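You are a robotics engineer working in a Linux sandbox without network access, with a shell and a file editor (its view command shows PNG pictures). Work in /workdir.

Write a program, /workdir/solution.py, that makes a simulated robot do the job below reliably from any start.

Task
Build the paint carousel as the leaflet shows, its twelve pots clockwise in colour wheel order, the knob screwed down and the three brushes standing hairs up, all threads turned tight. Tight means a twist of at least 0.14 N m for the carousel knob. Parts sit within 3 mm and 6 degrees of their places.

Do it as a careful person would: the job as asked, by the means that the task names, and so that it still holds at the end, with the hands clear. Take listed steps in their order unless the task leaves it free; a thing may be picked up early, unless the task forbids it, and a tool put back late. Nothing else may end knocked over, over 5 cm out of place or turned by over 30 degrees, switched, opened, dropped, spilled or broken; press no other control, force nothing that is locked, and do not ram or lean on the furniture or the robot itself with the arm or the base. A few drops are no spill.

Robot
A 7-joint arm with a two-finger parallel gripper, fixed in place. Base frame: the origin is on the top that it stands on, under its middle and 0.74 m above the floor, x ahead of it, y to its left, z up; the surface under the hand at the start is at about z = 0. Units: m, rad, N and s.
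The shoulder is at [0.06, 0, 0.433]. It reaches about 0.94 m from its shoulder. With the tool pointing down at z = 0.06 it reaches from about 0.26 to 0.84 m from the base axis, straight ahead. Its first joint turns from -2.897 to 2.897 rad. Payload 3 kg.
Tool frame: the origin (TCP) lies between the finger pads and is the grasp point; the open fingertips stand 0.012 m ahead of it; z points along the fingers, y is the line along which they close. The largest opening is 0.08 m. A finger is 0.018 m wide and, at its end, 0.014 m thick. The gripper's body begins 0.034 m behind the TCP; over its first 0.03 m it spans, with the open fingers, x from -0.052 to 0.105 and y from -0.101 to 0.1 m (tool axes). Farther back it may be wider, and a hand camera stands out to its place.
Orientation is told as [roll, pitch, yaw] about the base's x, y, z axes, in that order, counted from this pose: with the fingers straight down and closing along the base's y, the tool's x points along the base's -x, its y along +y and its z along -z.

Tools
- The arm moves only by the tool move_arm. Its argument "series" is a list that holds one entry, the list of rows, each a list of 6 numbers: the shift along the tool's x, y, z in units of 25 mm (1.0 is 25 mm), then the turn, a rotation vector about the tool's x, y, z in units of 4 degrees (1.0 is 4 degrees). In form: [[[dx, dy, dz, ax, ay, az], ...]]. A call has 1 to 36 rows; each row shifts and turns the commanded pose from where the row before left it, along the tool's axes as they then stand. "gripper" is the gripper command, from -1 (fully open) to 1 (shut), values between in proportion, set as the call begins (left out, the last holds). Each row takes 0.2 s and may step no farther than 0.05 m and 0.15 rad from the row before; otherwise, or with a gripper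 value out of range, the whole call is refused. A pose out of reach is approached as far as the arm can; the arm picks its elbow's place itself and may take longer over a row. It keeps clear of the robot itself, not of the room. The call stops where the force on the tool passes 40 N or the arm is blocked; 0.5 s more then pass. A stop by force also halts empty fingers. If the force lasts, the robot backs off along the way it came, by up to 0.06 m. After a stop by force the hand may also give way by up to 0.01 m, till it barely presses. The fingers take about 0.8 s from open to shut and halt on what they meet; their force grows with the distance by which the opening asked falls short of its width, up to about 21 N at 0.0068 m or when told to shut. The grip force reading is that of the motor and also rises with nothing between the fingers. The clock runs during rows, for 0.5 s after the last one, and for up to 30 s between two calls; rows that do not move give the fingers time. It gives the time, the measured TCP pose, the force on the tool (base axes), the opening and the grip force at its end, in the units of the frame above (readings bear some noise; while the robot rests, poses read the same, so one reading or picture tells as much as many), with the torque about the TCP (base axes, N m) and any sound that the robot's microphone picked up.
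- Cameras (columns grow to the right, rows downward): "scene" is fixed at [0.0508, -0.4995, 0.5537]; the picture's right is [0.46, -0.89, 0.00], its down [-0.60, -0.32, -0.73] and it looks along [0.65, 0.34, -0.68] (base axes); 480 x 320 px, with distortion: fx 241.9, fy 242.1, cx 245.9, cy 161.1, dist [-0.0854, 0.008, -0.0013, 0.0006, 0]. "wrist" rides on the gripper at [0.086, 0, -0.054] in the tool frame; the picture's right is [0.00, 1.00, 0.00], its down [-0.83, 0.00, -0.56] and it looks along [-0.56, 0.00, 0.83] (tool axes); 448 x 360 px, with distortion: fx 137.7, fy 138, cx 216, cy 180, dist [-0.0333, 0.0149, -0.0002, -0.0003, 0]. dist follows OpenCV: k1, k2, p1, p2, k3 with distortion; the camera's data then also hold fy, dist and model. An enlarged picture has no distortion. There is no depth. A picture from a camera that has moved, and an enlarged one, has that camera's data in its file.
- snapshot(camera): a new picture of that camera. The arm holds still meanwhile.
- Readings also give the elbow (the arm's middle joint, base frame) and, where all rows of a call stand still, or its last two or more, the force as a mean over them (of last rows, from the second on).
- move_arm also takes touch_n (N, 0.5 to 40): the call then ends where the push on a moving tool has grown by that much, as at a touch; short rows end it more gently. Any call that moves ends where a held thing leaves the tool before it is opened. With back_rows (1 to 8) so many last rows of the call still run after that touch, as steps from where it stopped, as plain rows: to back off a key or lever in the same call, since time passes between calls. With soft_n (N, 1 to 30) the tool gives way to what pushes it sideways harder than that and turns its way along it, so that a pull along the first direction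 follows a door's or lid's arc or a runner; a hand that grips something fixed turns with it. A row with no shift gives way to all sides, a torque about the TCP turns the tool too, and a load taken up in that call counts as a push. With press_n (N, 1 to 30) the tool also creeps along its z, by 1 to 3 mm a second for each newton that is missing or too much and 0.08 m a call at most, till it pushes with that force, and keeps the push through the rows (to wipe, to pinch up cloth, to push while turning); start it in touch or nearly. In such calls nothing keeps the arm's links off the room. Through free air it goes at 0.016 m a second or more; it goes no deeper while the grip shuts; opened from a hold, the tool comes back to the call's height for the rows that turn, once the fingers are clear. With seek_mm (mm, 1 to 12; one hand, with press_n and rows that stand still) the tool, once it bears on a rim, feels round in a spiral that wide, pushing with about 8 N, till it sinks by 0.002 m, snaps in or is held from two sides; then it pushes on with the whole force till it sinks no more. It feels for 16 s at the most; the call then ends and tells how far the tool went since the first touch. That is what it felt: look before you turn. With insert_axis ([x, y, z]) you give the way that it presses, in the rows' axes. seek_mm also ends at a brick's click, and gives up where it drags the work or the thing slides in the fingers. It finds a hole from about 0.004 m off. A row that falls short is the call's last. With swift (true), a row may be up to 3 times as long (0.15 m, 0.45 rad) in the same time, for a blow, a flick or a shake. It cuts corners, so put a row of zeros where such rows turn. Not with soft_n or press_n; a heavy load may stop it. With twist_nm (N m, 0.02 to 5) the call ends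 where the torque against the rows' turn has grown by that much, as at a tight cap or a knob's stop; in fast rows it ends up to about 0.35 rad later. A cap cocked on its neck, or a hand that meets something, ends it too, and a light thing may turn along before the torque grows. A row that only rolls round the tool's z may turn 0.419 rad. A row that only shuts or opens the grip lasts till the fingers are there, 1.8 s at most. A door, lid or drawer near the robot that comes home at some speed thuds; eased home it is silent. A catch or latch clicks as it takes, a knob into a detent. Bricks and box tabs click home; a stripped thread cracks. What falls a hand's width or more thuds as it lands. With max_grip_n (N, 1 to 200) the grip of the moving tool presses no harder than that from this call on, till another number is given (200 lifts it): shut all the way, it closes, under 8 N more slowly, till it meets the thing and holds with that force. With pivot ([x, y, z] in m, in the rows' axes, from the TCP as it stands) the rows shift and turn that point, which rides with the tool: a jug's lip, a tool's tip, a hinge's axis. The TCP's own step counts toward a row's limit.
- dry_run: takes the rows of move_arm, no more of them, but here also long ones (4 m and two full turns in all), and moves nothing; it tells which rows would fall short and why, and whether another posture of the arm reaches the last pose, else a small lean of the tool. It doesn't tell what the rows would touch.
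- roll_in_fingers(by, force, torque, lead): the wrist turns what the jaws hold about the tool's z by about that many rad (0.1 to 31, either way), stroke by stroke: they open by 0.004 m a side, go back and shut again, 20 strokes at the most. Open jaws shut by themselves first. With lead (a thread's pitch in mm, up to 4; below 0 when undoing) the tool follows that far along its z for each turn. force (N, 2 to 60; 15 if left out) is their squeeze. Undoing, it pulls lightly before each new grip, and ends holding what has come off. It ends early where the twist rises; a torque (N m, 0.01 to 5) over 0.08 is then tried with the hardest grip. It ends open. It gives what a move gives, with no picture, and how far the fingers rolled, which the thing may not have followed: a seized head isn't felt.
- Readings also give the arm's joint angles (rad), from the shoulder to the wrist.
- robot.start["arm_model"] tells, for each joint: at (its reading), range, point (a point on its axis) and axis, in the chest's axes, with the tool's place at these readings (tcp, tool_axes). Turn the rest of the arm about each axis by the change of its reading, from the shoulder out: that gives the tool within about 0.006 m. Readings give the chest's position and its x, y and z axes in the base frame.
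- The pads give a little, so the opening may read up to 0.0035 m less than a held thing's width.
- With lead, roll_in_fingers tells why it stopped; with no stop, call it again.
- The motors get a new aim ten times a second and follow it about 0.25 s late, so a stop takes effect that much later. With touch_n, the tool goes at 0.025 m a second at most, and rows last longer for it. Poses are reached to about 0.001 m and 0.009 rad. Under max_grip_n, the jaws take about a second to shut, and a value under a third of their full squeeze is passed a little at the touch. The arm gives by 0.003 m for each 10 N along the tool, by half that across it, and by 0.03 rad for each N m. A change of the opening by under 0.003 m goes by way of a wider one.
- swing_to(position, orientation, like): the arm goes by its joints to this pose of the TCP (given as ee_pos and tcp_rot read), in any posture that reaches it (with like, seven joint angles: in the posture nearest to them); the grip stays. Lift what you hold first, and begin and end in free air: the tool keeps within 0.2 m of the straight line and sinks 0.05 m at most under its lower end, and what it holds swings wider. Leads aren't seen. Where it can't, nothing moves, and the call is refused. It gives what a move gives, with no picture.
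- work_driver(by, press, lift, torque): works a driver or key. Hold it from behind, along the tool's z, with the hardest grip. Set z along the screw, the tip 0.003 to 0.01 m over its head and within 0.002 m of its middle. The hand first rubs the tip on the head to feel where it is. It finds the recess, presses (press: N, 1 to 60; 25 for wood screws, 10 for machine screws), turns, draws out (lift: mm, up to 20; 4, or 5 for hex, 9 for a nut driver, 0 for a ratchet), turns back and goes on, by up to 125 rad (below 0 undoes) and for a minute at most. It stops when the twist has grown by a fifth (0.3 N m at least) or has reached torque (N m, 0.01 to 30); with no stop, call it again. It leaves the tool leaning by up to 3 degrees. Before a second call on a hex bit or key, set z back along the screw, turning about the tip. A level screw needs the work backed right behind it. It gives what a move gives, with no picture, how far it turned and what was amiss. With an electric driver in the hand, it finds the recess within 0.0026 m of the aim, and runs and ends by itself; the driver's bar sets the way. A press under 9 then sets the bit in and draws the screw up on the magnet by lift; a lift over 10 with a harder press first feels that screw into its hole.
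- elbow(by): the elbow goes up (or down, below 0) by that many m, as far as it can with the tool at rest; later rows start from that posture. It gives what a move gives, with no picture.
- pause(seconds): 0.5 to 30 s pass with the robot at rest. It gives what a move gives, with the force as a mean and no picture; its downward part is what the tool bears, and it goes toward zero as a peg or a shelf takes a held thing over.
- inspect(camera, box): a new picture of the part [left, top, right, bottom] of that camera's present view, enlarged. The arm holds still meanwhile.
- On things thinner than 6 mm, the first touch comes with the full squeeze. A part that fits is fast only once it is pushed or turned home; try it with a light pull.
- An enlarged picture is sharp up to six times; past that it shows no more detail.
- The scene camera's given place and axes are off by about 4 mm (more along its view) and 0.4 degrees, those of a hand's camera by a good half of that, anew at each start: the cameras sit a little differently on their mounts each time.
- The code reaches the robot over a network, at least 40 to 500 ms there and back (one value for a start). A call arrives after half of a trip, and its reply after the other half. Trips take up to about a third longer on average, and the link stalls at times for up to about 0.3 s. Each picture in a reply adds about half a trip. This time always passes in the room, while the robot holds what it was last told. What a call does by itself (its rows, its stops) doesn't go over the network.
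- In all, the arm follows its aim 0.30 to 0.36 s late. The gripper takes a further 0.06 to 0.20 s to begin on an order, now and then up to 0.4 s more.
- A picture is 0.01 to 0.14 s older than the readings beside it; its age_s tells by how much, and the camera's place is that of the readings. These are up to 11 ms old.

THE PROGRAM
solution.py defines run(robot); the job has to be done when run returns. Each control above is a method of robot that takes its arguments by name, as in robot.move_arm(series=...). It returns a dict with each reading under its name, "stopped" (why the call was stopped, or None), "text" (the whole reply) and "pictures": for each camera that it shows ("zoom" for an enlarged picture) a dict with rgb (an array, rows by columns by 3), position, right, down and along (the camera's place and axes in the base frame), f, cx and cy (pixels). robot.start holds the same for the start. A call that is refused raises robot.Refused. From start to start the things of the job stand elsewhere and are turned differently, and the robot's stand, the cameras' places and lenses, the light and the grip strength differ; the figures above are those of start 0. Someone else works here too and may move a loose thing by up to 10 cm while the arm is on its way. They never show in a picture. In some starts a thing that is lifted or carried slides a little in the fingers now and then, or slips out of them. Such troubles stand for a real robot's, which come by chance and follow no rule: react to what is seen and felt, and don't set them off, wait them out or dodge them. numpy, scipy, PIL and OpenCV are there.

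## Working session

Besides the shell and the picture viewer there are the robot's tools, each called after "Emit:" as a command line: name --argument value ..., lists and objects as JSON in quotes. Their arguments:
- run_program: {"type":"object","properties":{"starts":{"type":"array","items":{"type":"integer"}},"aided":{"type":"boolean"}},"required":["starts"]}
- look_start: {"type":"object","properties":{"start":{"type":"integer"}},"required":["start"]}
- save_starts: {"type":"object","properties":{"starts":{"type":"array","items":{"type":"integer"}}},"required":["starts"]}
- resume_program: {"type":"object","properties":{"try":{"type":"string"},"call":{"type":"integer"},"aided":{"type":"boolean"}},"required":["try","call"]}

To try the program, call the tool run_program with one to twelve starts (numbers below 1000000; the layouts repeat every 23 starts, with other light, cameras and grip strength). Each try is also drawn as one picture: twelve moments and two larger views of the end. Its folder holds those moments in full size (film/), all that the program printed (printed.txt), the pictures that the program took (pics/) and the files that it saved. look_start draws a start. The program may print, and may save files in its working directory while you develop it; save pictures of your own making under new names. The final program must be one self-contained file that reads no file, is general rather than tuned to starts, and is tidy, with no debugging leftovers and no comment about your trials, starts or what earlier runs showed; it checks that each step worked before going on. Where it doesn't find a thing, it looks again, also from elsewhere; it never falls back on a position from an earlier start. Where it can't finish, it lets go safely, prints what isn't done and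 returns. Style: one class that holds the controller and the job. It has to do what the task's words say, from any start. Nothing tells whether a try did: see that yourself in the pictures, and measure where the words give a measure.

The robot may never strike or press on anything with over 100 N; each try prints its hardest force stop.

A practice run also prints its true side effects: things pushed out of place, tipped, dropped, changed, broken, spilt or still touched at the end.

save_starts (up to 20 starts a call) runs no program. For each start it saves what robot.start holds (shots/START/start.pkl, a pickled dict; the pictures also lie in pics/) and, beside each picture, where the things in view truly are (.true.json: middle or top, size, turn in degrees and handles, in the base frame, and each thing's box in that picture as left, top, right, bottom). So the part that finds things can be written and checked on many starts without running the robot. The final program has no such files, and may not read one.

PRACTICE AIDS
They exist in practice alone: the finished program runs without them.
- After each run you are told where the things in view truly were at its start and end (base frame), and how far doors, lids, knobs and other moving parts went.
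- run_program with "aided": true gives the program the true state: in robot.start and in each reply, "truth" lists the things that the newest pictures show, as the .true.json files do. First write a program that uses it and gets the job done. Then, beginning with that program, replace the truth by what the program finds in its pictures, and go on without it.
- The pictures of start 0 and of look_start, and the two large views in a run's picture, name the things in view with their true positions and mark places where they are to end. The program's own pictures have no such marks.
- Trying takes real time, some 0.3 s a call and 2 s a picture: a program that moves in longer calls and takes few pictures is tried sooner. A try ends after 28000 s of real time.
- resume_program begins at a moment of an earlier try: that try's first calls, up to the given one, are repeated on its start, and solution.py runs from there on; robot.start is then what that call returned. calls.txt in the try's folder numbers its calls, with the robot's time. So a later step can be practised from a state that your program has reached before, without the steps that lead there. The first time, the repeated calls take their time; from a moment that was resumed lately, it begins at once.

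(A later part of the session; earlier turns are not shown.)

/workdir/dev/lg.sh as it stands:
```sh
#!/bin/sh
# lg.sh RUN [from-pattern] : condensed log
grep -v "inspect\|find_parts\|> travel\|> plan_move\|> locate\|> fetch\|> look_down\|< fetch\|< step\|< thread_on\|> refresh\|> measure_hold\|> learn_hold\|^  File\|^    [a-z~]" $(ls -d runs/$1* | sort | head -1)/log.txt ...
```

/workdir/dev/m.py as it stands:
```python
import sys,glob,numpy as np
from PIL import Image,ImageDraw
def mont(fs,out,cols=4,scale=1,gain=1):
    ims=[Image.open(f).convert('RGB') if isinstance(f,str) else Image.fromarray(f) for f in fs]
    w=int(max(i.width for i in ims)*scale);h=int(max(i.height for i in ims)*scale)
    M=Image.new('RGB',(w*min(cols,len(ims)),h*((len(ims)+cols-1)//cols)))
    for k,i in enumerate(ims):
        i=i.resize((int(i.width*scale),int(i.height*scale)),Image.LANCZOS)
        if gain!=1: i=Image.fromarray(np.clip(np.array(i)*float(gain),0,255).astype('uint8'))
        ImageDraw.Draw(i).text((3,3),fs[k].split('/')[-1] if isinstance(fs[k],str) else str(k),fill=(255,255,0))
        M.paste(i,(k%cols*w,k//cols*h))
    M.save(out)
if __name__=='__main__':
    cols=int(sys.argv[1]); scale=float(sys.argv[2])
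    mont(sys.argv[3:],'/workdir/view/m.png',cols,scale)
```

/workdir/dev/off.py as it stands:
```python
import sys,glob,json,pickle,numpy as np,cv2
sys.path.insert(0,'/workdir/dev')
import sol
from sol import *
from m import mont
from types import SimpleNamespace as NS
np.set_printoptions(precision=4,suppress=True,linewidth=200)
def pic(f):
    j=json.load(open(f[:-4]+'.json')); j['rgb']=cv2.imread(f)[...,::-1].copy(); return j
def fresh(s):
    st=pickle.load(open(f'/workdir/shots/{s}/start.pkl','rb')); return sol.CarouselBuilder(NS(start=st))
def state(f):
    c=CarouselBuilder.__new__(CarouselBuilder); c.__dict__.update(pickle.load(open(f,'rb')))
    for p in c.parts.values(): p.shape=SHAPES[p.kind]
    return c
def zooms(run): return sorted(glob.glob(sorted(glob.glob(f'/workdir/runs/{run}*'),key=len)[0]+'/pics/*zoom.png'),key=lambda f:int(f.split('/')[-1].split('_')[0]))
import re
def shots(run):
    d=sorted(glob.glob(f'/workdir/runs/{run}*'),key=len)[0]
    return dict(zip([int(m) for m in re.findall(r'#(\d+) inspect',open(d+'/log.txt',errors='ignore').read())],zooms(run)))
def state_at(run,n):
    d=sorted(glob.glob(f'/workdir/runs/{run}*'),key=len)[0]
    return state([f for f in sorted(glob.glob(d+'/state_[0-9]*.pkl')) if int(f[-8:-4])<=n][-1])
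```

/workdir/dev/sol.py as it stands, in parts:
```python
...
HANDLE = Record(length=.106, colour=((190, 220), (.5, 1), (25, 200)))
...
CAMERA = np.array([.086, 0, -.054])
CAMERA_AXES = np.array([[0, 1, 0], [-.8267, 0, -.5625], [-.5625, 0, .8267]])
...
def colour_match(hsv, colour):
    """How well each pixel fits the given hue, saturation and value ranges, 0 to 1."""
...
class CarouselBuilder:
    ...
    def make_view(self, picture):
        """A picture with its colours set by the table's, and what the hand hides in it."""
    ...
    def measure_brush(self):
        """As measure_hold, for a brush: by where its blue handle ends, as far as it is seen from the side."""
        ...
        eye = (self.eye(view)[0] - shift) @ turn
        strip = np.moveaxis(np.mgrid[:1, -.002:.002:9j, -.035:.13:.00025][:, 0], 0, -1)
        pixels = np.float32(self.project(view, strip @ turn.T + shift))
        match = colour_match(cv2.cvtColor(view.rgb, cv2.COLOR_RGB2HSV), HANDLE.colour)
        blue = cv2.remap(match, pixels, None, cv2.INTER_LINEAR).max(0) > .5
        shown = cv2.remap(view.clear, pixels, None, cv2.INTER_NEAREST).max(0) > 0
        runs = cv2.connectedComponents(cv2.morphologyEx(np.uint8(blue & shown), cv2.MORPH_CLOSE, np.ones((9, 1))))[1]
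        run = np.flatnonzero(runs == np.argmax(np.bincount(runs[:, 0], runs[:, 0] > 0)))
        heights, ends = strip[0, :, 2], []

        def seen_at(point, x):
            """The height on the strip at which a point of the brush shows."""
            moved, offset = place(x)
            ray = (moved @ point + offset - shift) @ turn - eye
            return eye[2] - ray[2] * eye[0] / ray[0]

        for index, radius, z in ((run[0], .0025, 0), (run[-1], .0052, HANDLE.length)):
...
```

```bash
cd /workdir; sh dev/lg.sh 037_start129 "> step brush 1" 300 | cut -c1-260
```

```text
> step brush 1 loose
> mount brush 1
> place_for brush 1
> read_block
#610 t=1124 rows=6 {} [0.5951, 0.0852, 0.2197] F [-1.1, 0.6, 0.5] w 0.0399 0.1  
fit read_block [ 0.5436  0.0497 -0.0218] support 0.66
< read_block  [[0.5631 0.0493],[0.5342 0.0668],[0.5335 0.033 ]] 
> hardest_hole brush 1
< hardest_hole [0.5342 0.0668]  
< place_for [[0.5342 0.0668],0.1000,0.1350]  
> take brush 1 fn
< plan_move plan([ 0.3791 -0.3005  0.126   1.3966 -0.72  ] cost 0.15 z 0.005 tilt 0.00 n1/1)  
#612 t=1127 rows=3 {gripper:0.3400} [0.5951, 0.0852, 0.2198] F [-0.05, -0.13, -0.2] w 0.0265 0.0  
#613 t=1128 rows=3 {} [0.5959, 0.0857, 0.2563] F [-0.5, -0.3, 0.1] w 0.0265 0.1  
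#614 t=1134 rows=22 {} [0.3788, -0.3008, 0.2572] F [-0.1, -0.4, 0.1] w 0.0265 0.1  
#615 t=1135 rows=4 {} [0.3801, -0.3005, 0.2027] F [0.5, 0.9, -0.1] w 0.0265 0.1  
> follow_moves
< follow_moves False  
> measure_part brush 1
fit fit_part [ 0.0017  0.0029 -0.      0.     -0.     -0.    ] support 0.90
< locate brush 1@[ 0.3784 -0.3012] z0.0050 t0.00 f-2.90 s0.90  TRUE [] 
fit fit_part [ 0.0012  0.0025 -0.      0.     -0.      0.    ] support 0.83
< locate brush 1@[ 0.3784 -0.3012] z0.0050 t0.00 f-3.09 s0.83  TRUE [] 
#618 t=1137 rows=2 {} [0.3785, -0.302, 0.2006] F [0.2, -0.5, 0.8] w 0.0265 0.0  
#619 t=1138 rows=2 {} [0.3779, -0.3011, 0.2016] F [0.1, 0.9, -0.6] w 0.0265 0.0  
#620 t=1142 rows=9 {touch_n:4.0000} [0.3785, -0.3003, 0.1256] F [0.0, 0.2, -0.4] w 0.0265 0.1  
#621 t=1143 rows=2 {} [0.3785, -0.3005, 0.1267] F [-0.5, -0.1, 0.2] w 0.0265 0.2  
#622 t=1144 rows=2 {} [0.3787, -0.3017, 0.1257] F [0.2, -0.1, -0.2] w 0.0265 0.0  
#623 t=1146 rows=3 {gripper:1.0000} [0.3787, -0.3017, 0.1257] F [0.08, 0.25, 0.35] w 0.0099 28.2  
#624 t=1148 rows=8 {} [0.3773, -0.3021, 0.1663] F [0.0, 0.2, -0.2] w 0.0099 28.2  
#625 t=1149 rows=3 {} [0.3781, -0.3011, 0.1957] F [0.3, 0.3, -0.3] w 0.0099 27.7  
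< take True  
> bring fn
#626 t=1152 rows=7 {} [0.3773, -0.3012, 0.3217] F [-0.5, 0.3, 0.5] w 0.0099 27.9  
#627 t=1157 rows=22 {} [0.5565, 0.0696, 0.3188] F [-0.5, 0.2, 0.9] w 0.0099 28.4  
#628 t=1158 rows=2 {} [0.5545, 0.0686, 0.3106] F [0.9, -0.2, -0.1] w 0.0099 28.2  
< measure_hold True hold([-0.0005  0.      0.1226] -0.690) TRUE [] 
#630 t=1159 rows=2 {} [0.5551, 0.07, 0.3119] F [0.1, 0.0, 0.0] w 0.0099 28.1  
< measure_hold False hold([-0.0005  0.      0.123 ] -0.687) TRUE [] 
#632 t=1161 rows=3 {touch_n:4.0000} [0.5539, 0.0681, 0.3016] F [0.5, 0.2, 0.1] w 0.0099 27.8  
#633 t=1162 rows=3 {touch_n:4.0000} [0.5351, 0.0663, 0.3017] F [0.1, -0.3, -0.5] w 0.0099 28.0  
< bring plan([ 0.5347  0.0669  0.2226  3.2489 -0.6898] cost 0.00 z 0.100 tilt 0.00 n3/1)  
> insert plan([ 0.5347  0.0669  0.2226  3.2489 -0.6898] cost 0.00 z 0.100 tilt 0.00 n3/1) 0.1350 0.0055
#634 t=1165 rows=8 {touch_n:4.0000} [0.5347, 0.0673, 0.2708] F [0.1, 0.4, 0.7] w 0.0099 28.1  
#635 t=1166 rows=3 {touch_n:4.0000} [0.5341, 0.067, 0.262] F [0.0, 0.4, 0.4] w 0.0099 27.9  
< measure_hold True hold([-0.0005  0.      0.1229] -0.678) TRUE [] 
#637 t=1168 rows=3 {touch_n:4.0000} [0.5352, 0.0668, 0.2702] F [0.1, 0.6, -0.6] w 0.0099 28.2  
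#638 t=1169 rows=3 {touch_n:4.0000} [0.5345, 0.0674, 0.263] F [0.2, -0.2, -1.0] w 0.0099 28.5  
< measure_hold False hold([-0.0005  0.      0.123 ] -0.685) TRUE [] 
#640 t=1171 rows=7 {touch_n:4.0000} [0.5339, 0.0669, 0.2517] F [-0.3, -0.1, -0.1] w 0.0099 28.0  
> lower 0.1000 True
#641 t=1173 rows=6 {touch_n:6.0000} [0.5339, 0.0668, 0.2275] F [-0.8, 0.7, 0.2] w 0.01 27.8  
#642 t=1175 rows=6 {touch_n:3.0000} [0.534, 0.0668, 0.2215] F [-0.2, 0.4, 0.8] w 0.01 27.8  
> release plan([ 0.5347  0.0669  0.2226  3.2489 -0.6898] cost 0.00 z 0.100 tilt 0.00 n3/1) 0.1000 mounted
#643 t=1177 rows=3 {gripper:0.3400} [0.5339, 0.0668, 0.2214] F [0.1, -0.02, 0.25] w 0.0261 0.1  
#644 t=1178 rows=4 {} [0.5342, 0.0664, 0.2334] F [-0.9, -0.2, 0.2] w 0.0261 0.0  
#645 t=1180 rows=5 {} [0.5336, 0.0669, 0.3111] F [-0.3, 0.2, -0.3] w 0.0261 0.1  
> sits brush 1 [0.5342 0.0668] 0.1000
#646 t=1182 rows=8 {} [0.5679, 0.0672, 0.3495] F [1.1, -0.4, 0.1] w 0.0261 0.1  
fit fit_part [ 0.0031  0.0001  0.0028  0.0018 -0.0123  0.0019] support 0.84
< locate brush 1@[0.5373 0.0669] z0.1000 t0.00 f-3.00 s0.84  TRUE [] 
> is_overturned view brush 1@[0.5373 0.0669] z0.1000 t0.00 f-3.00 s0.84
< is_overturned False  
< sits True  
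< mount   cpu 1.7
> step brush 2 loose
> mount brush 2
> place_for brush 2
> read_block
#648 t=1184 rows=6 {} [0.4822, 0.0663, 0.2642] F [-0.2, 0.1, 0.4] w 0.0261 0.0  
> swing [0.4834 0.0678 0.2645 2.8532 0.35  ] [ 0.0704 -0.082   0.0048  2.7701 -0.7777  0.174  -2.0281]
#649 swing_to t=1186 rows=  [0.4833, 0.0681, 0.2644] F [0.1, 0.5, 1.0] w 0.0261 0.0  
#650 pause t=1188 rows= {seconds:0.5000} [0.4832, 0.0681, 0.2643] F [0.05, 0.02, 0.04] w 0.0261 0.1  
< swing True  
#651 t=1189 rows=3 {} [0.4834, 0.0682, 0.2201] F [-0.1, 0.2, 0.2] w 0.0261 0.0  
fit read_block [0.5438 0.05   2.0323] support 0.77
< read_block  [[0.533  0.0337],[0.5633 0.0488]] 
> hardest_hole brush 2
< hardest_hole [0.533  0.0337]  
< place_for [[0.533  0.0337],0.1000,0.1350]  
> take brush 2 fn
< plan_move plan([ 0.4147 -0.2682  0.126   1.4176 -0.72  ] cost 0.11 z 0.005 tilt 0.00 n1/1)  
#653 t=1191 rows=3 {gripper:0.3400} [0.4834, 0.0683, 0.2201] F [-0.34, 0.03, -0.07] w 0.0261 0.0  
#654 t=1192 rows=4 {} [0.4841, 0.0684, 0.2806] F [0.7, -1.1, -0.4] w 0.0261 0.0  
#655 t=1197 rows=18 {} [0.4124, -0.2693, 0.2806] F [0.4, -0.1, 0.7] w 0.0261 0.1  
> swing [ 0.4147 -0.2682  0.2808  1.4176 -0.72  ] [-0.8539  0.1943  0.0018  2.2486  0.558   1.263  -2.5985]
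#656 swing_to t=1199 rows=  [0.4148, -0.2678, 0.281] F [-0.5, 0.2, 0.2] w 0.0261 0.1  
#657 pause t=1200 rows= {seconds:0.5000} [0.4148, -0.2678, 0.2811] F [-0.28, -0.08, 0.09] w 0.0261 0.1  
< swing True  
#658 t=1201 rows=5 {} [0.4147, -0.2694, 0.2017] F [0.0, 0.1, 1.0] w 0.0261 0.0  
> follow_moves
< follow_moves False  
> measure_part brush 2
< locate   TRUE [] 
#661 t=1204 rows=10 {} [0.418, -0.2548, 0.255] F [0.1, 0.7, -0.9] w 0.0261 0.1  
fit fit_part [ 0.0007  0.0002  0.     -0.     -0.     -0.    ] support 0.76
< locate brush 2@[ 0.4142 -0.268 ] z0.0050 t0.00 f2.68 s0.76  TRUE [] 
fit fit_part [-0.     -0.0001 -0.      0.     -0.      0.    ] support 0.78
< locate brush 2@[ 0.4142 -0.268 ] z0.0050 t0.00 f-3.03 s0.78  TRUE [] 
#663 t=1207 rows=10 {} [0.4132, -0.2679, 0.2017] F [0.1, 0.2, -1.2] w 0.0261 0.2  
#664 t=1208 rows=2 {} [0.4139, -0.2686, 0.2028] F [0.7, -0.5, 0.5] w 0.0261 0.0  
#665 t=1210 rows=2 {} [0.4143, -0.2681, 0.2018] F [-0.3, -0.2, -0.1] w 0.0261 0.0  
#666 t=1214 rows=9 {touch_n:4.0000} [0.4147, -0.2667, 0.1265] F [-0.1, 0.4, 0.6] w 0.0261 0.1  
#667 t=1215 rows=2 {} [0.4137, -0.2688, 0.1258] F [-0.4, -0.5, 0.1] w 0.0261 0.1  
#668 t=1216 rows=2 {} [0.4145, -0.2679, 0.1254] F [0.2, 0.6, -0.5] w 0.0261 0.0  
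#669 t=1218 rows=3 {gripper:1.0000} [0.4145, -0.2679, 0.1254] F [0.11, 0.16, 0.0] w 0.0102 28.0  
#670 t=1220 rows=8 {} [0.4142, -0.2679, 0.1666] F [-0.2, -0.5, 0.1] w 0.0102 27.7  
#671 t=1221 rows=3 {} [0.4153, -0.2676, 0.1962] F [-0.4, 0.0, 0.5] w 0.0102 28.0  
< take True  
> bring fn
#672 t=1223 rows=6 {} [0.4138, -0.2668, 0.3193] F [-0.5, -0.5, -0.6] w 0.0102 27.7  
#673 t=1227 rows=14 {} [0.5334, 0.0139, 0.3205] F [0.0, -0.6, -0.1] w 0.0102 28.3  
#674 t=1228 rows=2 {} [0.5322, 0.0134, 0.3097] F [0.5, 0.8, 0.0] w 0.0102 28.4  
< measure_hold True hold([0.0002 0.     0.1225] -0.720) TRUE [] 
#676 t=1229 rows=2 {} [0.5317, 0.0143, 0.3106] F [0.0, 0.2, -0.7] w 0.0102 28.4  
< measure_hold False hold([ 0.0002 -0.      0.1226] -0.720) TRUE [] 
#678 t=1231 rows=2 {touch_n:4.0000} [0.5319, 0.0141, 0.3026] F [0.2, -0.4, -0.2] w 0.0102 27.8  
#679 t=1233 rows=3 {touch_n:4.0000} [0.5334, 0.0334, 0.3014] F [0.5, -0.4, 0.1] w 0.0102 27.6  
< bring plan([ 0.533   0.0339  0.2225  1.5272 -0.7204] cost 0.12 z 0.100 tilt 0.00 n3/1)  
> insert plan([ 0.533   0.0339  0.2225  1.5272 -0.7204] cost 0.12 z 0.100 tilt 0.00 n3/1) 0.1350 0.0055
#680 t=1235 rows=8 {touch_n:4.0000} [0.5324, 0.0353, 0.27] F [-0.1, -0.6, -1.0] w 0.0102 28.2  
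#681 t=1236 rows=3 {touch_n:4.0000} [0.534, 0.0334, 0.2618] F [-0.5, 1.2, -0.3] w 0.0102 27.8  
< measure_hold True hold([ 0.0002 -0.      0.1005] -0.735) TRUE [] 
#683 t=1238 rows=4 {touch_n:4.0000} [0.5318, 0.0345, 0.2475] F [0.3, 0.2, -0.7] w 0.0102 28.1  
#684 t=1239 rows=3 {touch_n:4.0000} [0.533, 0.0331, 0.2404] F [0.3, -0.3, 0.1] w 0.0102 27.7  
< measure_hold False hold([ 0.0002 -0.      0.1005] -0.735) TRUE [] 
#686 t=1242 rows=7 {touch_n:4.0000} [0.5336, 0.0337, 0.2295] F [-0.1, -0.2, -1.0] w 0.0102 27.3  
> lower 0.1000 True
#687 t=1243 rows=7 {touch_n:6.0000} [0.5334, 0.0333, 0.2214] F [-1.1, -0.3, 1.1] w 0.0102 27.8 STOP row 4 touch
#688 t=1244 rows=5 {touch_n:6.0000} [0.5339, 0.0331, 0.2214] F [0.1, -0.4, 1.8] w 0.0102 28.2 STOP row 3 touch
#689 t=1245 rows=5 {touch_n:6.0000} [0.5341, 0.033, 0.2212] F [-0.4, 1.0, 1.6] w 0.0102 27.9 STOP row 2 touch
< measure_hold False hold([ 0.0002 -0.      0.1005] -0.735) TRUE [] 
! lower RuntimeError('the brush 2 is held up on its way down')
! mount RuntimeError('the brush 2 is held up on its way down')
! step RuntimeError('the brush 2 is held up on its way down')
> recover
#691 t=1247 rows=5 {} [0.5327, 0.0338, 0.3002] F [-1.0, -0.2, -0.7] w 0.0102 27.5  
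#692 t=1248 rows=2 {} [0.5321, 0.0143, 0.3022] F [0.8, 0.4, -0.3] w 0.0102 28.0  
#693 t=1249 rows=2 {} [0.5321, 0.0145, 0.312] F [-0.3, 0.6, 0.0] w 0.0102 27.8  
> put_down [6]
> bring fn
#694 t=1254 rows=19 {} [0.648, 0.3685, 0.2007] F [0.0, 0.3, -0.5] w 0.0102 28.5  
#695 t=1256 rows=6 {} [0.6538, 0.3646, 0.0865] F [-0.1, -0.2, -0.8] w 0.0102 27.5  
< measure_hold True hold([ 0.0002 -0.      0.1219] -0.711) TRUE [] 
#697 t=1258 rows=3 {} [0.6544, 0.365, 0.1237] F [0.0, 0.2, -0.9] w 0.0102 27.9  
#698 t=1259 rows=5 {} [0.647, 0.3848, 0.1236] F [0.1, 0.1, -0.4] w 0.0102 27.3  
#699 t=1260 rows=2 {} [0.647, 0.3836, 0.1166] F [-0.4, 0.0, -0.2] w 0.0102 28.6  
< measure_hold False hold([ 0.0002 -0.      0.1222] -0.707) TRUE [] 
< bring plan([0.6468 0.3843 0.047  1.9737 0.489 ] cost 7.26 z 0.000 tilt 1.20 n1/1)  
> lower 0.0000 True
#701 t=1264 rows=15 {touch_n:6.0000} [0.6465, 0.3837, 0.0516] F [-0.5, -0.4, 0.1] w 0.0102 28.0  
#702 t=1266 rows=6 {touch_n:3.0000} [0.6464, 0.384, 0.0457] F [-1.0, 0.5, 1.8] w 0.0102 28.0  
> release plan([0.6468 0.3843 0.047  1.9737 0.489 ] cost 7.26 z 0.000 tilt 1.20 n1/1) 0.0000 loose
#703 t=1268 rows=3 {gripper:0.3400} [0.6466, 0.3838, 0.0446] F [-0.02, 0.18, 0.28] w 0.0261 0.1  
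#704 t=1269 rows=3 {} [0.6465, 0.3839, 0.0575] F [0.4, 0.4, 0.6] w 0.0261 0.1  
#705 t=1271 rows=4 {} [0.6468, 0.3839, 0.1154] F [-0.3, -0.7, 0.0] w 0.0261 0.0  
> measure_post
#706 t=1272 rows=4 {} [0.6462, 0.384, 0.1911] F [0.7, -0.7, -0.4] w 0.0261 0.1  
#707 t=1276 rows=14 {} [0.5419, 0.1112, 0.2207] F [-0.5, -0.1, 0.0] w 0.0261 0.0  
> follow_moves
< follow_moves False  
fit sight_post [0.5436 0.0506] support 0.84
< measure_post  [0.5436 0.0506] TRUE@709 {'centre': [0.543, 0.051, 0.074], 'yaw': -135.0, 'tilt': 0, 'foot_top_z': [0.0, 0.147]} 
> read_wheel
#710 t=1278 rows=2 {} [0.541, 0.111, 0.2451] F [0.1, -0.3, -0.6] w 0.0261 0.0  
#711 t=1279 rows=6 {} [0.5416, 0.1131, 0.349] F [0.3, 0.6, 0.3] w 0.0261 0.1  
fit read_wheel [0.544  0.0489 5.4821] support 0.61
< read_wheel  p0 [ 0.6135 -0.0229] centre [0.544  0.0489] 
> step brush 2 lost
> find brush 2
#713 t=1284 rows=16 {} [0.652, 0.405, 0.2503] F [-0.2, 0.7, -0.7] w 0.0261 0.1  
> find_rack [view,view]
> blobs [view,view] brush 2 0.0063 [[-0.056 -0.636],[1.22  0.808]]
< blobs [rec]  
> examine brush 2 [0.6752 0.3264]
#716 t=1286 rows=5 {} [0.6795, 0.3894, 0.1614] F [-0.4, 1.2, 1.3] w 0.0261 0.0  
> blobs [view] brush 2 0.0063 [[0.5602 0.2114],[0.7902 0.4414]] 0.0010
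< blobs [rec]  
#718 t=1288 rows=3 {} [0.6802, 0.3902, 0.1893] F [-0.2, 0.4, -1.0] w 0.0261 0.2  
#719 t=1289 rows=5 {} [0.6723, 0.3025, 0.1905] F [0.5, -0.5, -0.2] w 0.0261 0.1  
#720 t=1290 rows=2 {} [0.6726, 0.3027, 0.1875] F [0.8, 1.0, 0.0] w 0.0261 0.1  
fit fit_part [ 0.0001  0.0001  0.0003  0.0112  0.0037 -0.0001] support 0.63
fit fit_part [-0.0003  0.0018 -0.0039 -0.0254 -0.0043  0.0013] support 0.25
fit fit_part [-0.0004 -0.      0.0005  0.008   0.0036  0.0027] support 0.35
fit fit_part [ 0.0002 -0.0008 -0.0003 -0.0022 -0.0004  0.0006] support 0.28
fit fit_part [ 0.0003  0.0004 -0.0023 -0.0093 -0.0073  0.0163] support 0.32
fit fit_part [ 0.      0.001  -0.0001  0.013   0.0006 -0.0125] support 0.25
< locate brush 2@[0.6658 0.3472] z0.0000 t1.57 f1.97 s0.63  TRUE [] 
< examine True  
> step brush 2 loose
> mount brush 2
> place_for brush 2
> read_block
#722 t=1294 rows=11 {} [0.5709, 0.105, 0.2164] F [-1.2, 0.4, -0.3] w 0.0261 0.1  
#723 t=1295 rows=2 {} [0.5716, 0.1058, 0.2205] F [0.1, -0.4, 0.3] w 0.0261 0.2  
fit read_block [0.5438 0.0505 2.0744] support 0.68
< read_block  [[0.5337 0.0338],[0.5633 0.0501]] 
> hardest_hole brush 2
< hardest_hole [0.5337 0.0338]  
< place_for [[0.5337 0.0338],0.1000,0.1350]  
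> take brush 2 fn
< plan_move plan([0.6478 0.3895 0.0157 1.9733 0.45  ] cost 0.08 z 0.000 tilt 1.57 n1/1)  
#725 t=1298 rows=3 {gripper:0.3400} [0.5716, 0.1057, 0.2205] F [-0.12, 0.16, 0.05] w 0.0261 0.0  
#726 t=1302 rows=16 {} [0.647, 0.3919, 0.093] F [-0.4, 0.0, -0.5] w 0.0261 0.1  
#727 t=1303 rows=2 {} [0.6477, 0.3894, 0.0858] F [0.0, -0.4, 0.1] w 0.0261 0.0  
> follow_moves
< follow_moves False  
> measure_part brush 2
fit fit_part [-0.0003  0.0005  0.      0.      0.     -0.0001] support 0.72
< locate brush 2@[0.6655 0.3476] z0.0000 t1.57 f1.97 s0.72  TRUE [] 
fit fit_part [ 0.0004  0.0001 -0.      0.      0.      0.0011] support 0.66
< locate brush 2@[0.6659 0.3466] z0.0000 t1.57 f1.97 s0.66  TRUE [] 
#730 t=1307 rows=9 {touch_n:4.0000} [0.6486, 0.3886, 0.0151] F [0.1, 0.3, 1.0] w 0.026 0.0  
#731 t=1308 rows=2 {} [0.648, 0.3893, 0.0148] F [-0.6, -0.3, 0.9] w 0.0261 0.1  
#732 t=1309 rows=2 {} [0.6472, 0.3884, 0.016] F [-0.3, 0.1, -0.2] w 0.0261 0.1  
#733 t=1311 rows=3 {gripper:1.0000} [0.6474, 0.3889, 0.0164] F [0.17, 0.08, 0.18] w 0.0098 27.9  
#734 t=1313 rows=8 {} [0.6492, 0.3875, 0.0559] F [0.3, 0.0, 0.3] w 0.0098 28.2  
#735 t=1315 rows=3 {} [0.6463, 0.389, 0.085] F [0.1, -0.1, 0.1] w 0.0098 27.7  
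< take True  
> bring fn
#736 t=1317 rows=6 {} [0.6468, 0.3888, 0.1975] F [0.9, 0.4, -0.1] w 0.0098 28.2  
#737 t=1321 rows=20 {} [0.5472, 0.0065, 0.307] F [0.5, -0.1, 0.6] w 0.0098 27.6  
> swing [ 0.5475  0.007   0.3102  2.0492 -1.1238] [-0.2864  0.4462  0.004   1.9145  0.7178  1.7011 -2.6009]
#738 swing_to t=1324 rows=  [0.5476, 0.0069, 0.3104] F [0.1, -0.2, 0.7] w 0.0098 27.7  
#739 pause t=1325 rows= {seconds:0.5000} [0.5476, 0.0069, 0.3104] F [0.01, 0.05, -0.2] w 0.0098 28.0  
< swing True  
< measure_hold True hold([-0.0101  0.      0.1219] -1.093) TRUE [] 
#741 t=1326 rows=2 {} [0.549, 0.0076, 0.3114] F [-0.7, -0.3, 0.6] w 0.0098 27.5  
< measure_hold False hold([-0.0101  0.      0.1218] -1.093) TRUE [] 
#743 t=1328 rows=3 {touch_n:4.0000} [0.5507, 0.0089, 0.3007] F [-0.3, 1.1, -1.1] w 0.0098 27.5  
#744 t=1329 rows=4 {touch_n:4.0000} [0.5381, 0.0254, 0.3] F [0.2, -0.5, -0.3] w 0.0098 28.2  
< bring plan([ 0.5391  0.0252  0.2219  2.1362 -1.0929] cost 0.07 z 0.100 tilt 0.00 n3/1)  
> insert plan([ 0.5391  0.0252  0.2219  2.1362 -1.0929] cost 0.07 z 0.100 tilt 0.00 n3/1) 0.1350 0.0055
#745 t=1332 rows=8 {touch_n:4.0000} [0.5403, 0.0258, 0.2697] F [0.3, -0.4, 0.3] w 0.0098 27.9  
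#746 t=1333 rows=3 {touch_n:4.0000} [0.5384, 0.0243, 0.2613] F [-0.2, 0.3, -0.2] w 0.0098 27.7  
< measure_hold False hold([-0.0101  0.      0.122 ] -1.095) TRUE [] 
#748 t=1335 rows=7 {touch_n:4.0000} [0.5385, 0.0266, 0.2502] F [0.1, 0.3, -0.6] w 0.0098 28.5  
> lower 0.1000 True
#749 t=1337 rows=6 {touch_n:6.0000} [0.5397, 0.0263, 0.2255] F [-0.4, 0.4, 0.2] w 0.0098 27.9  
#750 t=1339 rows=5 {touch_n:3.0000} [0.5399, 0.0265, 0.2214] F [-0.5, -0.2, 0.1] w 0.0098 28.0  
> release plan([ 0.5391  0.0252  0.2219  2.1362 -1.0929] cost 0.07 z 0.100 tilt 0.00 n3/1) 0.1000 mounted
#751 t=1341 rows=3 {gripper:0.3400} [0.5399, 0.0266, 0.2213] F [0.1, 0.07, -0.03] w 0.0269 0.0  
#752 t=1342 rows=4 {} [0.5401, 0.0264, 0.2325] F [0.4, -0.1, 0.0] w 0.0269 0.0  
#753 t=1344 rows=5 {} [0.5395, 0.0261, 0.3127] F [-0.9, 0.9, -0.1] w 0.0269 0.1  
> sits brush 2 [0.5337 0.0338] 0.1000
#754 t=1347 rows=11 {} [0.5499, 0.0049, 0.3481] F [0.0, 0.0, 0.3] w 0.0269 0.0  
fit fit_part [ 0.0017 -0.0014  0.0019 -0.0111 -0.0099 -0.0009] support 0.92
< locate brush 2@[0.5369 0.0308] z0.1000 t0.00 f2.30 s0.92  TRUE [] 
> is_overturned view brush 2@[0.5369 0.0308] z0.1000 t0.00 f2.30 s0.92
< is_overturned False  
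< sits True  
< mount   cpu 1.7
> step brush 3 loose
> mount brush 3
> place_for brush 3
> read_block
#756 t=1349 rows=6 {} [0.5121, 0.1029, 0.2897] F [-0.4, -0.2, 0.5] w 0.0269 0.1  
#757 t=1351 rows=4 {} [0.511, 0.1055, 0.2188] F [-0.1, 0.3, -0.5] w 0.0269 0.1  
fit read_block [0.5436 0.0504 0.096 ] support 0.69
< read_block  [[0.563  0.0523]] 
> hardest_hole brush 3
< hardest_hole [0.563  0.0523]  
< place_for [[0.563  0.0523],0.1000,0.1350]  
> take brush 3 fn
< plan_move plan([ 0.4502 -0.2362  0.126   1.1726 -0.72  ] cost 0.10 z 0.005 tilt 0.00 n1/1)  
#759 t=1353 rows=3 {gripper:0.3400} [0.5109, 0.1055, 0.2188] F [0.04, 0.21, 0.01] w 0.0269 0.0  
#760 t=1355 rows=5 {} [0.5109, 0.1053, 0.3061] F [-0.2, -0.4, 0.5] w 0.0269 0.0  
#761 t=1359 rows=16 {} [0.4513, -0.2359, 0.307] F [0.6, 0.1, -0.6] w 0.0269 0.1  
#762 t=1361 rows=6 {} [0.4491, -0.236, 0.201] F [0.0, 0.7, 0.5] w 0.0269 0.1  
> follow_moves
< follow_moves False  
> measure_part brush 3
< locate   TRUE [] 
#765 t=1364 rows=10 {} [0.455, -0.2246, 0.2556] F [-0.7, -0.5, -0.4] w 0.0269 0.0  
fit fit_part [-0.0003 -0.0005  0.     -0.     -0.     -0.    ] support 0.87
< locate brush 3@[ 0.4499 -0.2356] z0.0050 t0.00 f2.33 s0.87  TRUE [] 
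fit fit_part [-0. -0.  0. -0. -0. -0.] support 0.86
< locate brush 3@[ 0.4499 -0.2356] z0.0050 t0.00 f2.56 s0.86  TRUE [] 
#767 t=1367 rows=10 {} [0.4494, -0.2347, 0.2027] F [0.0, -0.2, 0.4] w 0.0269 0.1  
#768 t=1368 rows=2 {} [0.4499, -0.2352, 0.2011] F [-0.6, 0.6, -0.4] w 0.0269 0.1  
#769 t=1369 rows=2 {} [0.4494, -0.236, 0.2013] F [-0.2, 0.6, -0.1] w 0.0269 0.0  
#770 t=1373 rows=9 {touch_n:4.0000} [0.4503, -0.236, 0.1268] F [1.0, 0.2, 0.3] w 0.0269 0.0  
#771 t=1374 rows=2 {} [0.4506, -0.2342, 0.1255] F [-0.4, -1.2, -0.3] w 0.0269 0.1  
#772 t=1375 rows=2 {} [0.4489, -0.2357, 0.1266] F [-0.6, -1.2, -0.7] w 0.0269 0.1  
#773 t=1377 rows=3 {gripper:1.0000} [0.4489, -0.2357, 0.1266] F [-0.16, -0.05, 0.06] w 0.0102 28.3  
#774 t=1379 rows=8 {} [0.4499, -0.2358, 0.1659] F [-0.5, 0.3, -0.1] w 0.0102 27.9  
#775 t=1381 rows=3 {} [0.45, -0.2355, 0.1966] F [-0.8, 0.4, -0.1] w 0.0102 28.1  
< take True  
> bring fn
#776 t=1382 rows=5 {} [0.4515, -0.2351, 0.2711] F [0.5, 0.3, -0.6] w 0.0102 28.0  
#777 t=1387 rows=19 {} [0.5846, 0.0513, 0.3088] F [0.7, 0.1, -0.3] w 0.0102 28.1  
#778 t=1388 rows=2 {} [0.5841, 0.0518, 0.3107] F [0.7, 0.3, 0.2] w 0.0102 28.0  
< measure_hold True hold([-0.0005  0.      0.1237] -0.698) TRUE [] 
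#780 t=1390 rows=2 {} [0.5824, 0.0519, 0.3134] F [-0.3, 0.0, 0.2] w 0.0102 28.1  
< measure_hold False hold([-0.0005  0.      0.1237] -0.699) TRUE [] 
#782 t=1391 rows=3 {touch_n:4.0000} [0.5842, 0.0518, 0.3026] F [0.7, -0.7, 0.2] w 0.0102 27.5  
#783 t=1393 rows=4 {touch_n:4.0000} [0.563, 0.0513, 0.3025] F [-0.7, 0.0, 1.6] w 0.0102 27.9  
< bring plan([ 0.5635  0.0523  0.2237  3.1256 -0.6975] cost 1.82 z 0.100 tilt 0.00 n3/1)  
> insert plan([ 0.5635  0.0523  0.2237  3.1256 -0.6975] cost 1.82 z 0.100 tilt 0.00 n3/1) 0.1350 0.0055
#784 t=1395 rows=8 {touch_n:4.0000} [0.5626, 0.0522, 0.2704] F [-0.7, 0.1, -1.1] w 0.0102 27.7  
#785 t=1396 rows=3 {touch_n:4.0000} [0.564, 0.0519, 0.2643] F [-0.8, -0.9, 1.1] w 0.0102 27.7  
< measure_hold True hold([-0.0005  0.      0.1239] -0.708) TRUE [] 
#787 t=1398 rows=3 {touch_n:4.0000} [0.5634, 0.0527, 0.271] F [0.3, -0.4, -0.9] w 0.0102 28.5  
#788 t=1399 rows=3 {touch_n:4.0000} [0.5629, 0.0518, 0.2637] F [0.1, 0.7, -1.1] w 0.0102 28.2  
< measure_hold False hold([-0.0005  0.      0.1241] -0.703) TRUE [] 
#790 t=1402 rows=7 {touch_n:4.0000} [0.5644, 0.0525, 0.2518] F [-0.9, -0.4, 0.6] w 0.0102 27.4  
> lower 0.1000 True
#791 t=1404 rows=6 {touch_n:6.0000} [0.5639, 0.0529, 0.2282] F [0.6, 0.8, -1.2] w 0.0102 28.0  
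#792 t=1406 rows=6 {touch_n:3.0000} [0.5645, 0.0531, 0.2227] F [0.2, -0.1, -0.2] w 0.0102 27.7  
> release plan([ 0.5635  0.0523  0.2237  3.1256 -0.6975] cost 1.82 z 0.100 tilt 0.00 n3/1) 0.1000 mounted
#793 t=1407 rows=3 {gripper:0.3400} [0.5645, 0.0531, 0.2227] F [-0.24, 0.15, -0.07] w 0.0263 0.1  
#794 t=1409 rows=4 {} [0.5641, 0.0534, 0.2346] F [-0.4, -1.3, -0.2] w 0.0263 0.0  
#795 t=1410 rows=5 {} [0.5647, 0.053, 0.3134] F [0.6, -0.9, 0.2] w 0.0263 0.0  
> sits brush 3 [0.563  0.0523] 0.1000
#796 t=1413 rows=8 {} [0.5965, 0.0501, 0.3489] F [0.7, 0.8, 0.2] w 0.0263 0.0  
fit fit_part [ 0.0039  0.0001  0.0064  0.0062  0.0089 -0.0004] support 0.73
< locate brush 3@[0.5669 0.0524] z0.1064 t0.00 f-0.61 s0.73  TRUE [] 
> is_overturned view brush 3@[0.5669 0.0524] z0.1064 t0.00 f-0.61 s0.73
< is_overturned False  
< sits True  
< mount   cpu 1.7
> read_wheel
#798 t=1415 rows=6 {} [0.4809, 0.053, 0.3479] F [-0.9, -0.2, 0.3] w 0.0263 0.0  
< read_wheel  p0 [ 0.6137 -0.0224] centre [0.544  0.0493] 
> let_go
#800 t=1416 rows=2 {touch_n:10.0000} [0.4811, 0.053, 0.3477] F [-0.4, -0.4, 0.5] w 0.0263 0.2  
< build   cpu 8.0
cpu total 9
```

```bash
cd /workdir/dev; python - <<'E'
from off import *
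s=shots('037_start129')
fs=[s[k] for k in (660,677,682,685,690,764)]
mont(fs,'/workdir/view/m.png',3,1.2)
E
```

```text
(no output)
```

View /workdir/view/m.png

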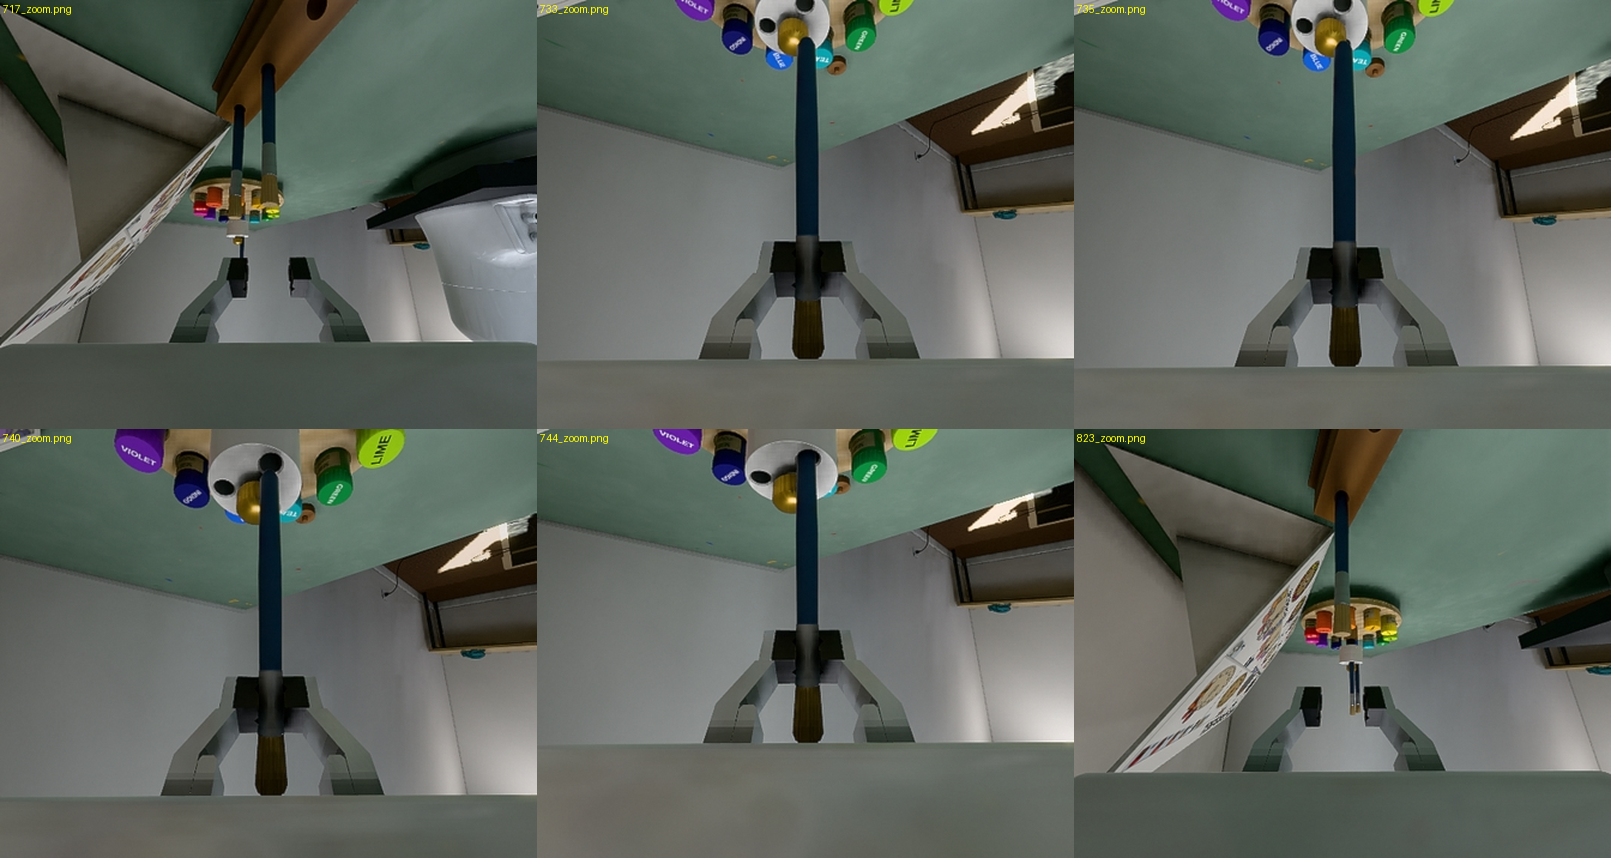

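```bash
cd /workdir/runs/037_start129; ls pics | grep zoom.png | tr '\n' ' '; echo; grep -a inspect log.txt | tr -s ' ' | tr '\n' ';'; echo; sed -n '678,690p' calls.txt | cut -c1-200
```

```text
666_zoom.png 668_zoom.png 673_zoom.png 674_zoom.png 686_zoom.png 688_zoom.png 693_zoom.png 696_zoom.png 705_zoom.png 710_zoom.png 717_zoom.png 718_zoom.png 720_zoom.png 733_zoom.png 735_zoom.png 740_zoom.png 744_zoom.png 749_zoom.png 755_zoom.png 759_zoom.png 767_zoom.png 768_zoom.png 771_zoom.png 773_zoom.png 774_zoom.png 776_zoom.png 780_zoom.png 783_zoom.png 787_zoom.png 788_zoom.png 800_zoom.png 802_zoom.png 807_zoom.png 815_zoom.png 818_zoom.png 823_zoom.png 824_zoom.png 826_zoom.png 840_zoom.png 842_zoom.png 847_zoom.png 850_zoom.png 858_zoom.png 860_zoom.png 
 #611 inspect [172, 109, 261, 180]; #616 inspect [0, 0, 448, 360]; #617 inspect [146, 81, 288, 195]; #629 inspect [56, 71, 376, 328]; #631 inspect [60, 73, 372, 324]; #636 inspect [61, 74, 371, 323]; #639 inspect [61, 75, 371, 323]; #647 inspect [179, 159, 253, 219]; #652 inspect [172, 110, 261, 181]; #659 inspect [0, 0, 448, 360]; #660 inspect [146, 84, 286, 197]; #662 inspect [179, 138, 254, 198]; #675 inspect [55, 70, 377, 329]; #677 inspect [57, 68, 375, 324]; #682 inspect [57, 68, 375, 324]; #685 inspect [47, 89, 385, 360]; #690 inspect [47, 89, 385, 360]; #696 inspect [47, 89, 385, 360]; #700 inspect [57, 70, 375, 326]; #708 inspect [0, 0, 448, 360]; #709 inspect [164, 104, 270, 189]; #712 inspect [149, 92, 283, 199]; #714 inspect [0, 0, 448, 360]; #715 inspect [122, 70, 310, 221]; #717 inspect [126, 73, 305, 216]; #721 inspect [138, 96, 294, 221]; #724 inspect [172, 110, 260, 181]; #728 inspect [0, 0, 448, 360]; #729 inspect [115, 79, 317, 241]; #740 inspect [36, 8, 396, 296]; #742 inspect [40, 14, 392, 297];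 #747 inspect [40, 14, 392, 297]; #755 inspect [179, 159, 254, 219]; #758 inspect [171, 108, 260, 180]; #763 inspect [0, 0, 448, 360]; #764 inspect [143, 83, 286, 197]; #766 inspect [179, 139, 254, 199]; #779 inspect [57, 71, 375, 326]; #781 inspect [61, 71, 371, 321]; #786 inspect [61, 71, 371, 321]; #789 inspect [60, 70, 372, 320]; #797 inspect [178, 159, 252, 219]; #799 inspect [150, 92, 283, 199];
678 1230.9 s move_arm
679 1232.6 s move_arm
680 1235.0 s move_arm
681 1236.3 s move_arm
682 1236.4 s inspect
683 1238.0 s move_arm
684 1239.3 s move_arm
685 1239.4 s inspect
686 1241.6 s move_arm
687 1243.0 s move_arm
688 1244.1 s move_arm
689 1245.2 s move_arm
690 1245.3 s inspect
```

```bash
cd /workdir/dev; sed -i 's/    return dict(zip(\[int(m) for m in re.findall(r.#(\\d+) inspect.,open(d+.\/log.txt.,errors=.ignore.).read())\],zooms(run)))/    n=[int(m) for m in re.findall(r"#(\\d+) inspect",open(d+"\/log.txt",errors="ignore").read())]; z=zooms(run)\n    return dict(zip(n,z[len(z)-len(n):] if len(z)==len(n)+1 else z))/' off.py; tail -8 off.py; python - <<'E'
from off import *
s=shots('037_start129'); print(s[682],s[660])
c=state_at('037_start129',682)
b=c.parts['brush 2']; c.held=b; b.state='held'
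c.hold=Record(offset=np.array([.0002,0,.1226]),lean=-.72,tilt=0.,yaw=None,sweep=0.,outline=None)
c.opening=.0102
p=pic(s[682]); view=c.make_view(p)
tool = view.axes.T @ CAMERA_AXES
c.axes=tool; c.tcp=view.position-tool@CAMERA
c.snap=lambda *a: view
print(c.measure_brush(), c.hold)
im=np.clip(view.rgb,0,255).astype('uint8'); m=colour_match(cv2.cvtColor(view.rgb, cv2.COLOR_RGB2HSV), HANDLE.colour)
im2=im.copy(); im2[view.clear==0]//=2
cv2.imwrite('/workdir/view/m.png',cv2.resize(np.hstack([im2[...,::-1],np.uint8(np.dstack([m]*3)*255)]),None,fx=1.8,fy=1.8))
E
```

```text
import re
def shots(run):
    d=sorted(glob.glob(f'/workdir/runs/{run}*'),key=len)[0]
    n=[int(m) for m in re.findall(r"#(\d+) inspect",open(d+"/log.txt",errors="ignore").read())]; z=zooms(run)
    return dict(zip(n,z[len(z)-len(n):] if len(z)==len(n)+1 else z))
def state_at(run,n):
    d=sorted(glob.glob(f'/workdir/runs/{run}*'),key=len)[0]
    return state([f for f in sorted(glob.glob(d+'/state_[0-9]*.pkl')) if int(f[-8:-4])<=n][-1])
/workdir/runs/037_start129/pics/740_zoom.png /workdir/runs/037_start129/pics/718_zoom.png
True namespace(offset=array([0.0002, 0.    , 0.1004]), lean=np.float64(-0.7345076619750569), tilt=0.0, yaw=None, sweep=0.0, outline=None)
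```

View /workdir/view/m.png

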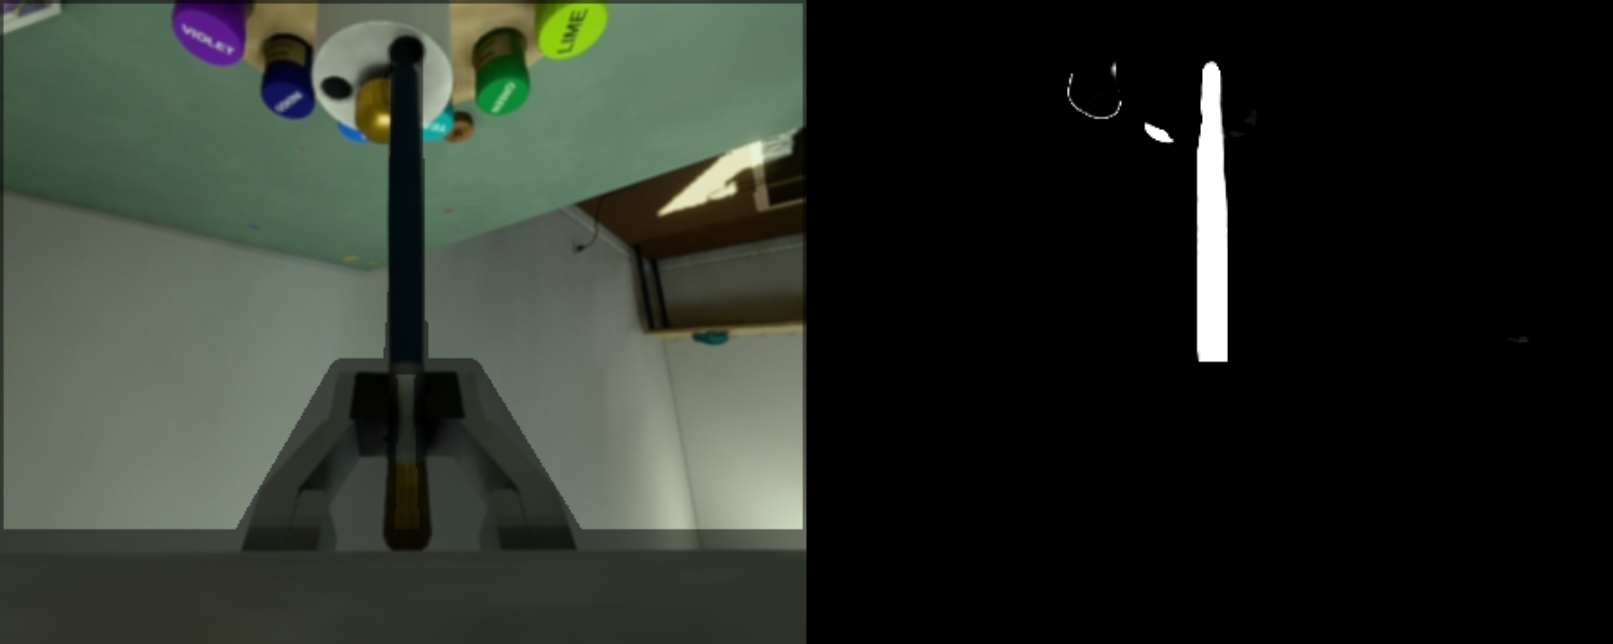

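```bash
cd /workdir/dev; cat > a40.py <<'E'
from off import *
s=shots('037_start129')
def test(n,name,off,lean):
    c=state_at('037_start129',n)
    b=c.parts[name]; c.held=b; b.state='held'
    c.hold=Record(offset=np.array(off),lean=lean,tilt=0.,yaw=None,sweep=0.,outline=None)
    c.opening=.0102
    p=pic(s[n]); view=c.make_view(p)
    tool = view.axes.T @ CAMERA_AXES
    c.axes=tool; c.tcp=view.position-tool@CAMERA
    c.snap=lambda *a: view
    r=c.measure_brush(); print(n,r,c.hold.offset,round(c.hold.lean,3))
for n in (629,631,636,639): test(n,'brush 1',[-.0005,0,.121],-.72)
for n in (675,677,682,685,690,696,700): test(n,'brush 2',[.0002,0,.121],-.72)
for n in (740,742,747): test(n,'brush 2',[-.0101,0,.121],-1.12)
for n in (779,781,786,789): test(n,'brush 3',[-.0005,0,.121],-.72)
E
sed -i 's/^        heights, ends = strip\[0, :, 2\], \[\]/        heights, ends = strip[0, :, 2], []; print("   run",heights[run[[0,-1]]],"shown",heights[np.flatnonzero(np.diff(shown))],"blue",heights[np.flatnonzero(np.diff(blue))])/' sol.py; python a40.py
```

```text
   run [-0.0003  0.104 ] shown [-0.0278] blue [-0.0005  0.104 ]
629 True [-0.0005 -0.      0.1227] -0.689
   run [0.     0.1038] shown [-0.0253] blue [-0.0003  0.1038]
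631 True [-0.0005  0.      0.1229] -0.685
   run [0.0012 0.1038] shown [-0.024] blue [0.001  0.1038]
636 True [-0.0005 -0.      0.1228] -0.676
   run [0.0003 0.1038] shown [-0.0233] blue [0.     0.1038]
639 True [-0.0005 -0.      0.1229] -0.684
   run [0.0783 0.1043] shown [-0.028  -0.0273  0.078 ] blue [-0.002   0.1043]
675 True [ 0.0002 -0.      0.1226] -0.719
   run [0.0775 0.1043] shown [-0.0308 -0.03    0.0772] blue [-0.0015  0.1043]
677 True [ 0.0002 -0.      0.1226] -0.719
   run [-0.035   0.1298] shown [-0.0308 -0.0115  0.1078] blue [-0.003   0.1043]
682 True [0.0002 0.     0.0989] -0.733
   run [-0.035   0.1298] shown [-0.005   0.0042  0.1247] blue [0.0102 0.1043]
685 True [ 0.0002 -0.      0.0989] -0.733
   run [-0.035   0.1298] shown [-0.005   0.0197] blue [0.03   0.1045]
690 False [0.0002 0.     0.121 ] -0.72
   run [-0.0023  0.1045] shown [-0.005] blue [-0.0025  0.1045]
696 True [ 0.0002 -0.      0.1223] -0.707
   run [-0.0023  0.1045] shown [-0.0283] blue [-0.0025  0.1045]
700 True [0.0002 0.     0.1223] -0.707
   run [0.    0.107] shown [-0.023] blue [-0.0003  0.107   0.1227  0.1275]
740 True [-0.0101 -0.      0.1219] -1.092
   run [0.    0.107] shown [-0.02] blue [-0.0003  0.107   0.124   0.1278]
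742 True [-0.0101 -0.      0.1219] -1.092
   run [-0.0003  0.107 ] shown [-0.02] blue [-0.0005  0.107   0.126   0.1278]
747 True [-0.0101  0.      0.1219] -1.095
   run [-0.002   0.1028] shown [-0.0278] blue [-0.0023  0.1028]
779 True [-0.0005  0.      0.1239] -0.694
   run [-0.0025  0.103 ] shown [-0.0278] blue [-0.0028  0.103 ]
781 True [-0.0005  0.      0.1236] -0.699
   run [-0.0038  0.103 ] shown [-0.0278] blue [-0.004  0.103]
786 True [-0.0005  0.      0.1237] -0.708
   run [-0.003   0.1028] shown [-0.0293] blue [-0.0033  0.1028]
789 True [-0.0005 -0.      0.1239] -0.701
```

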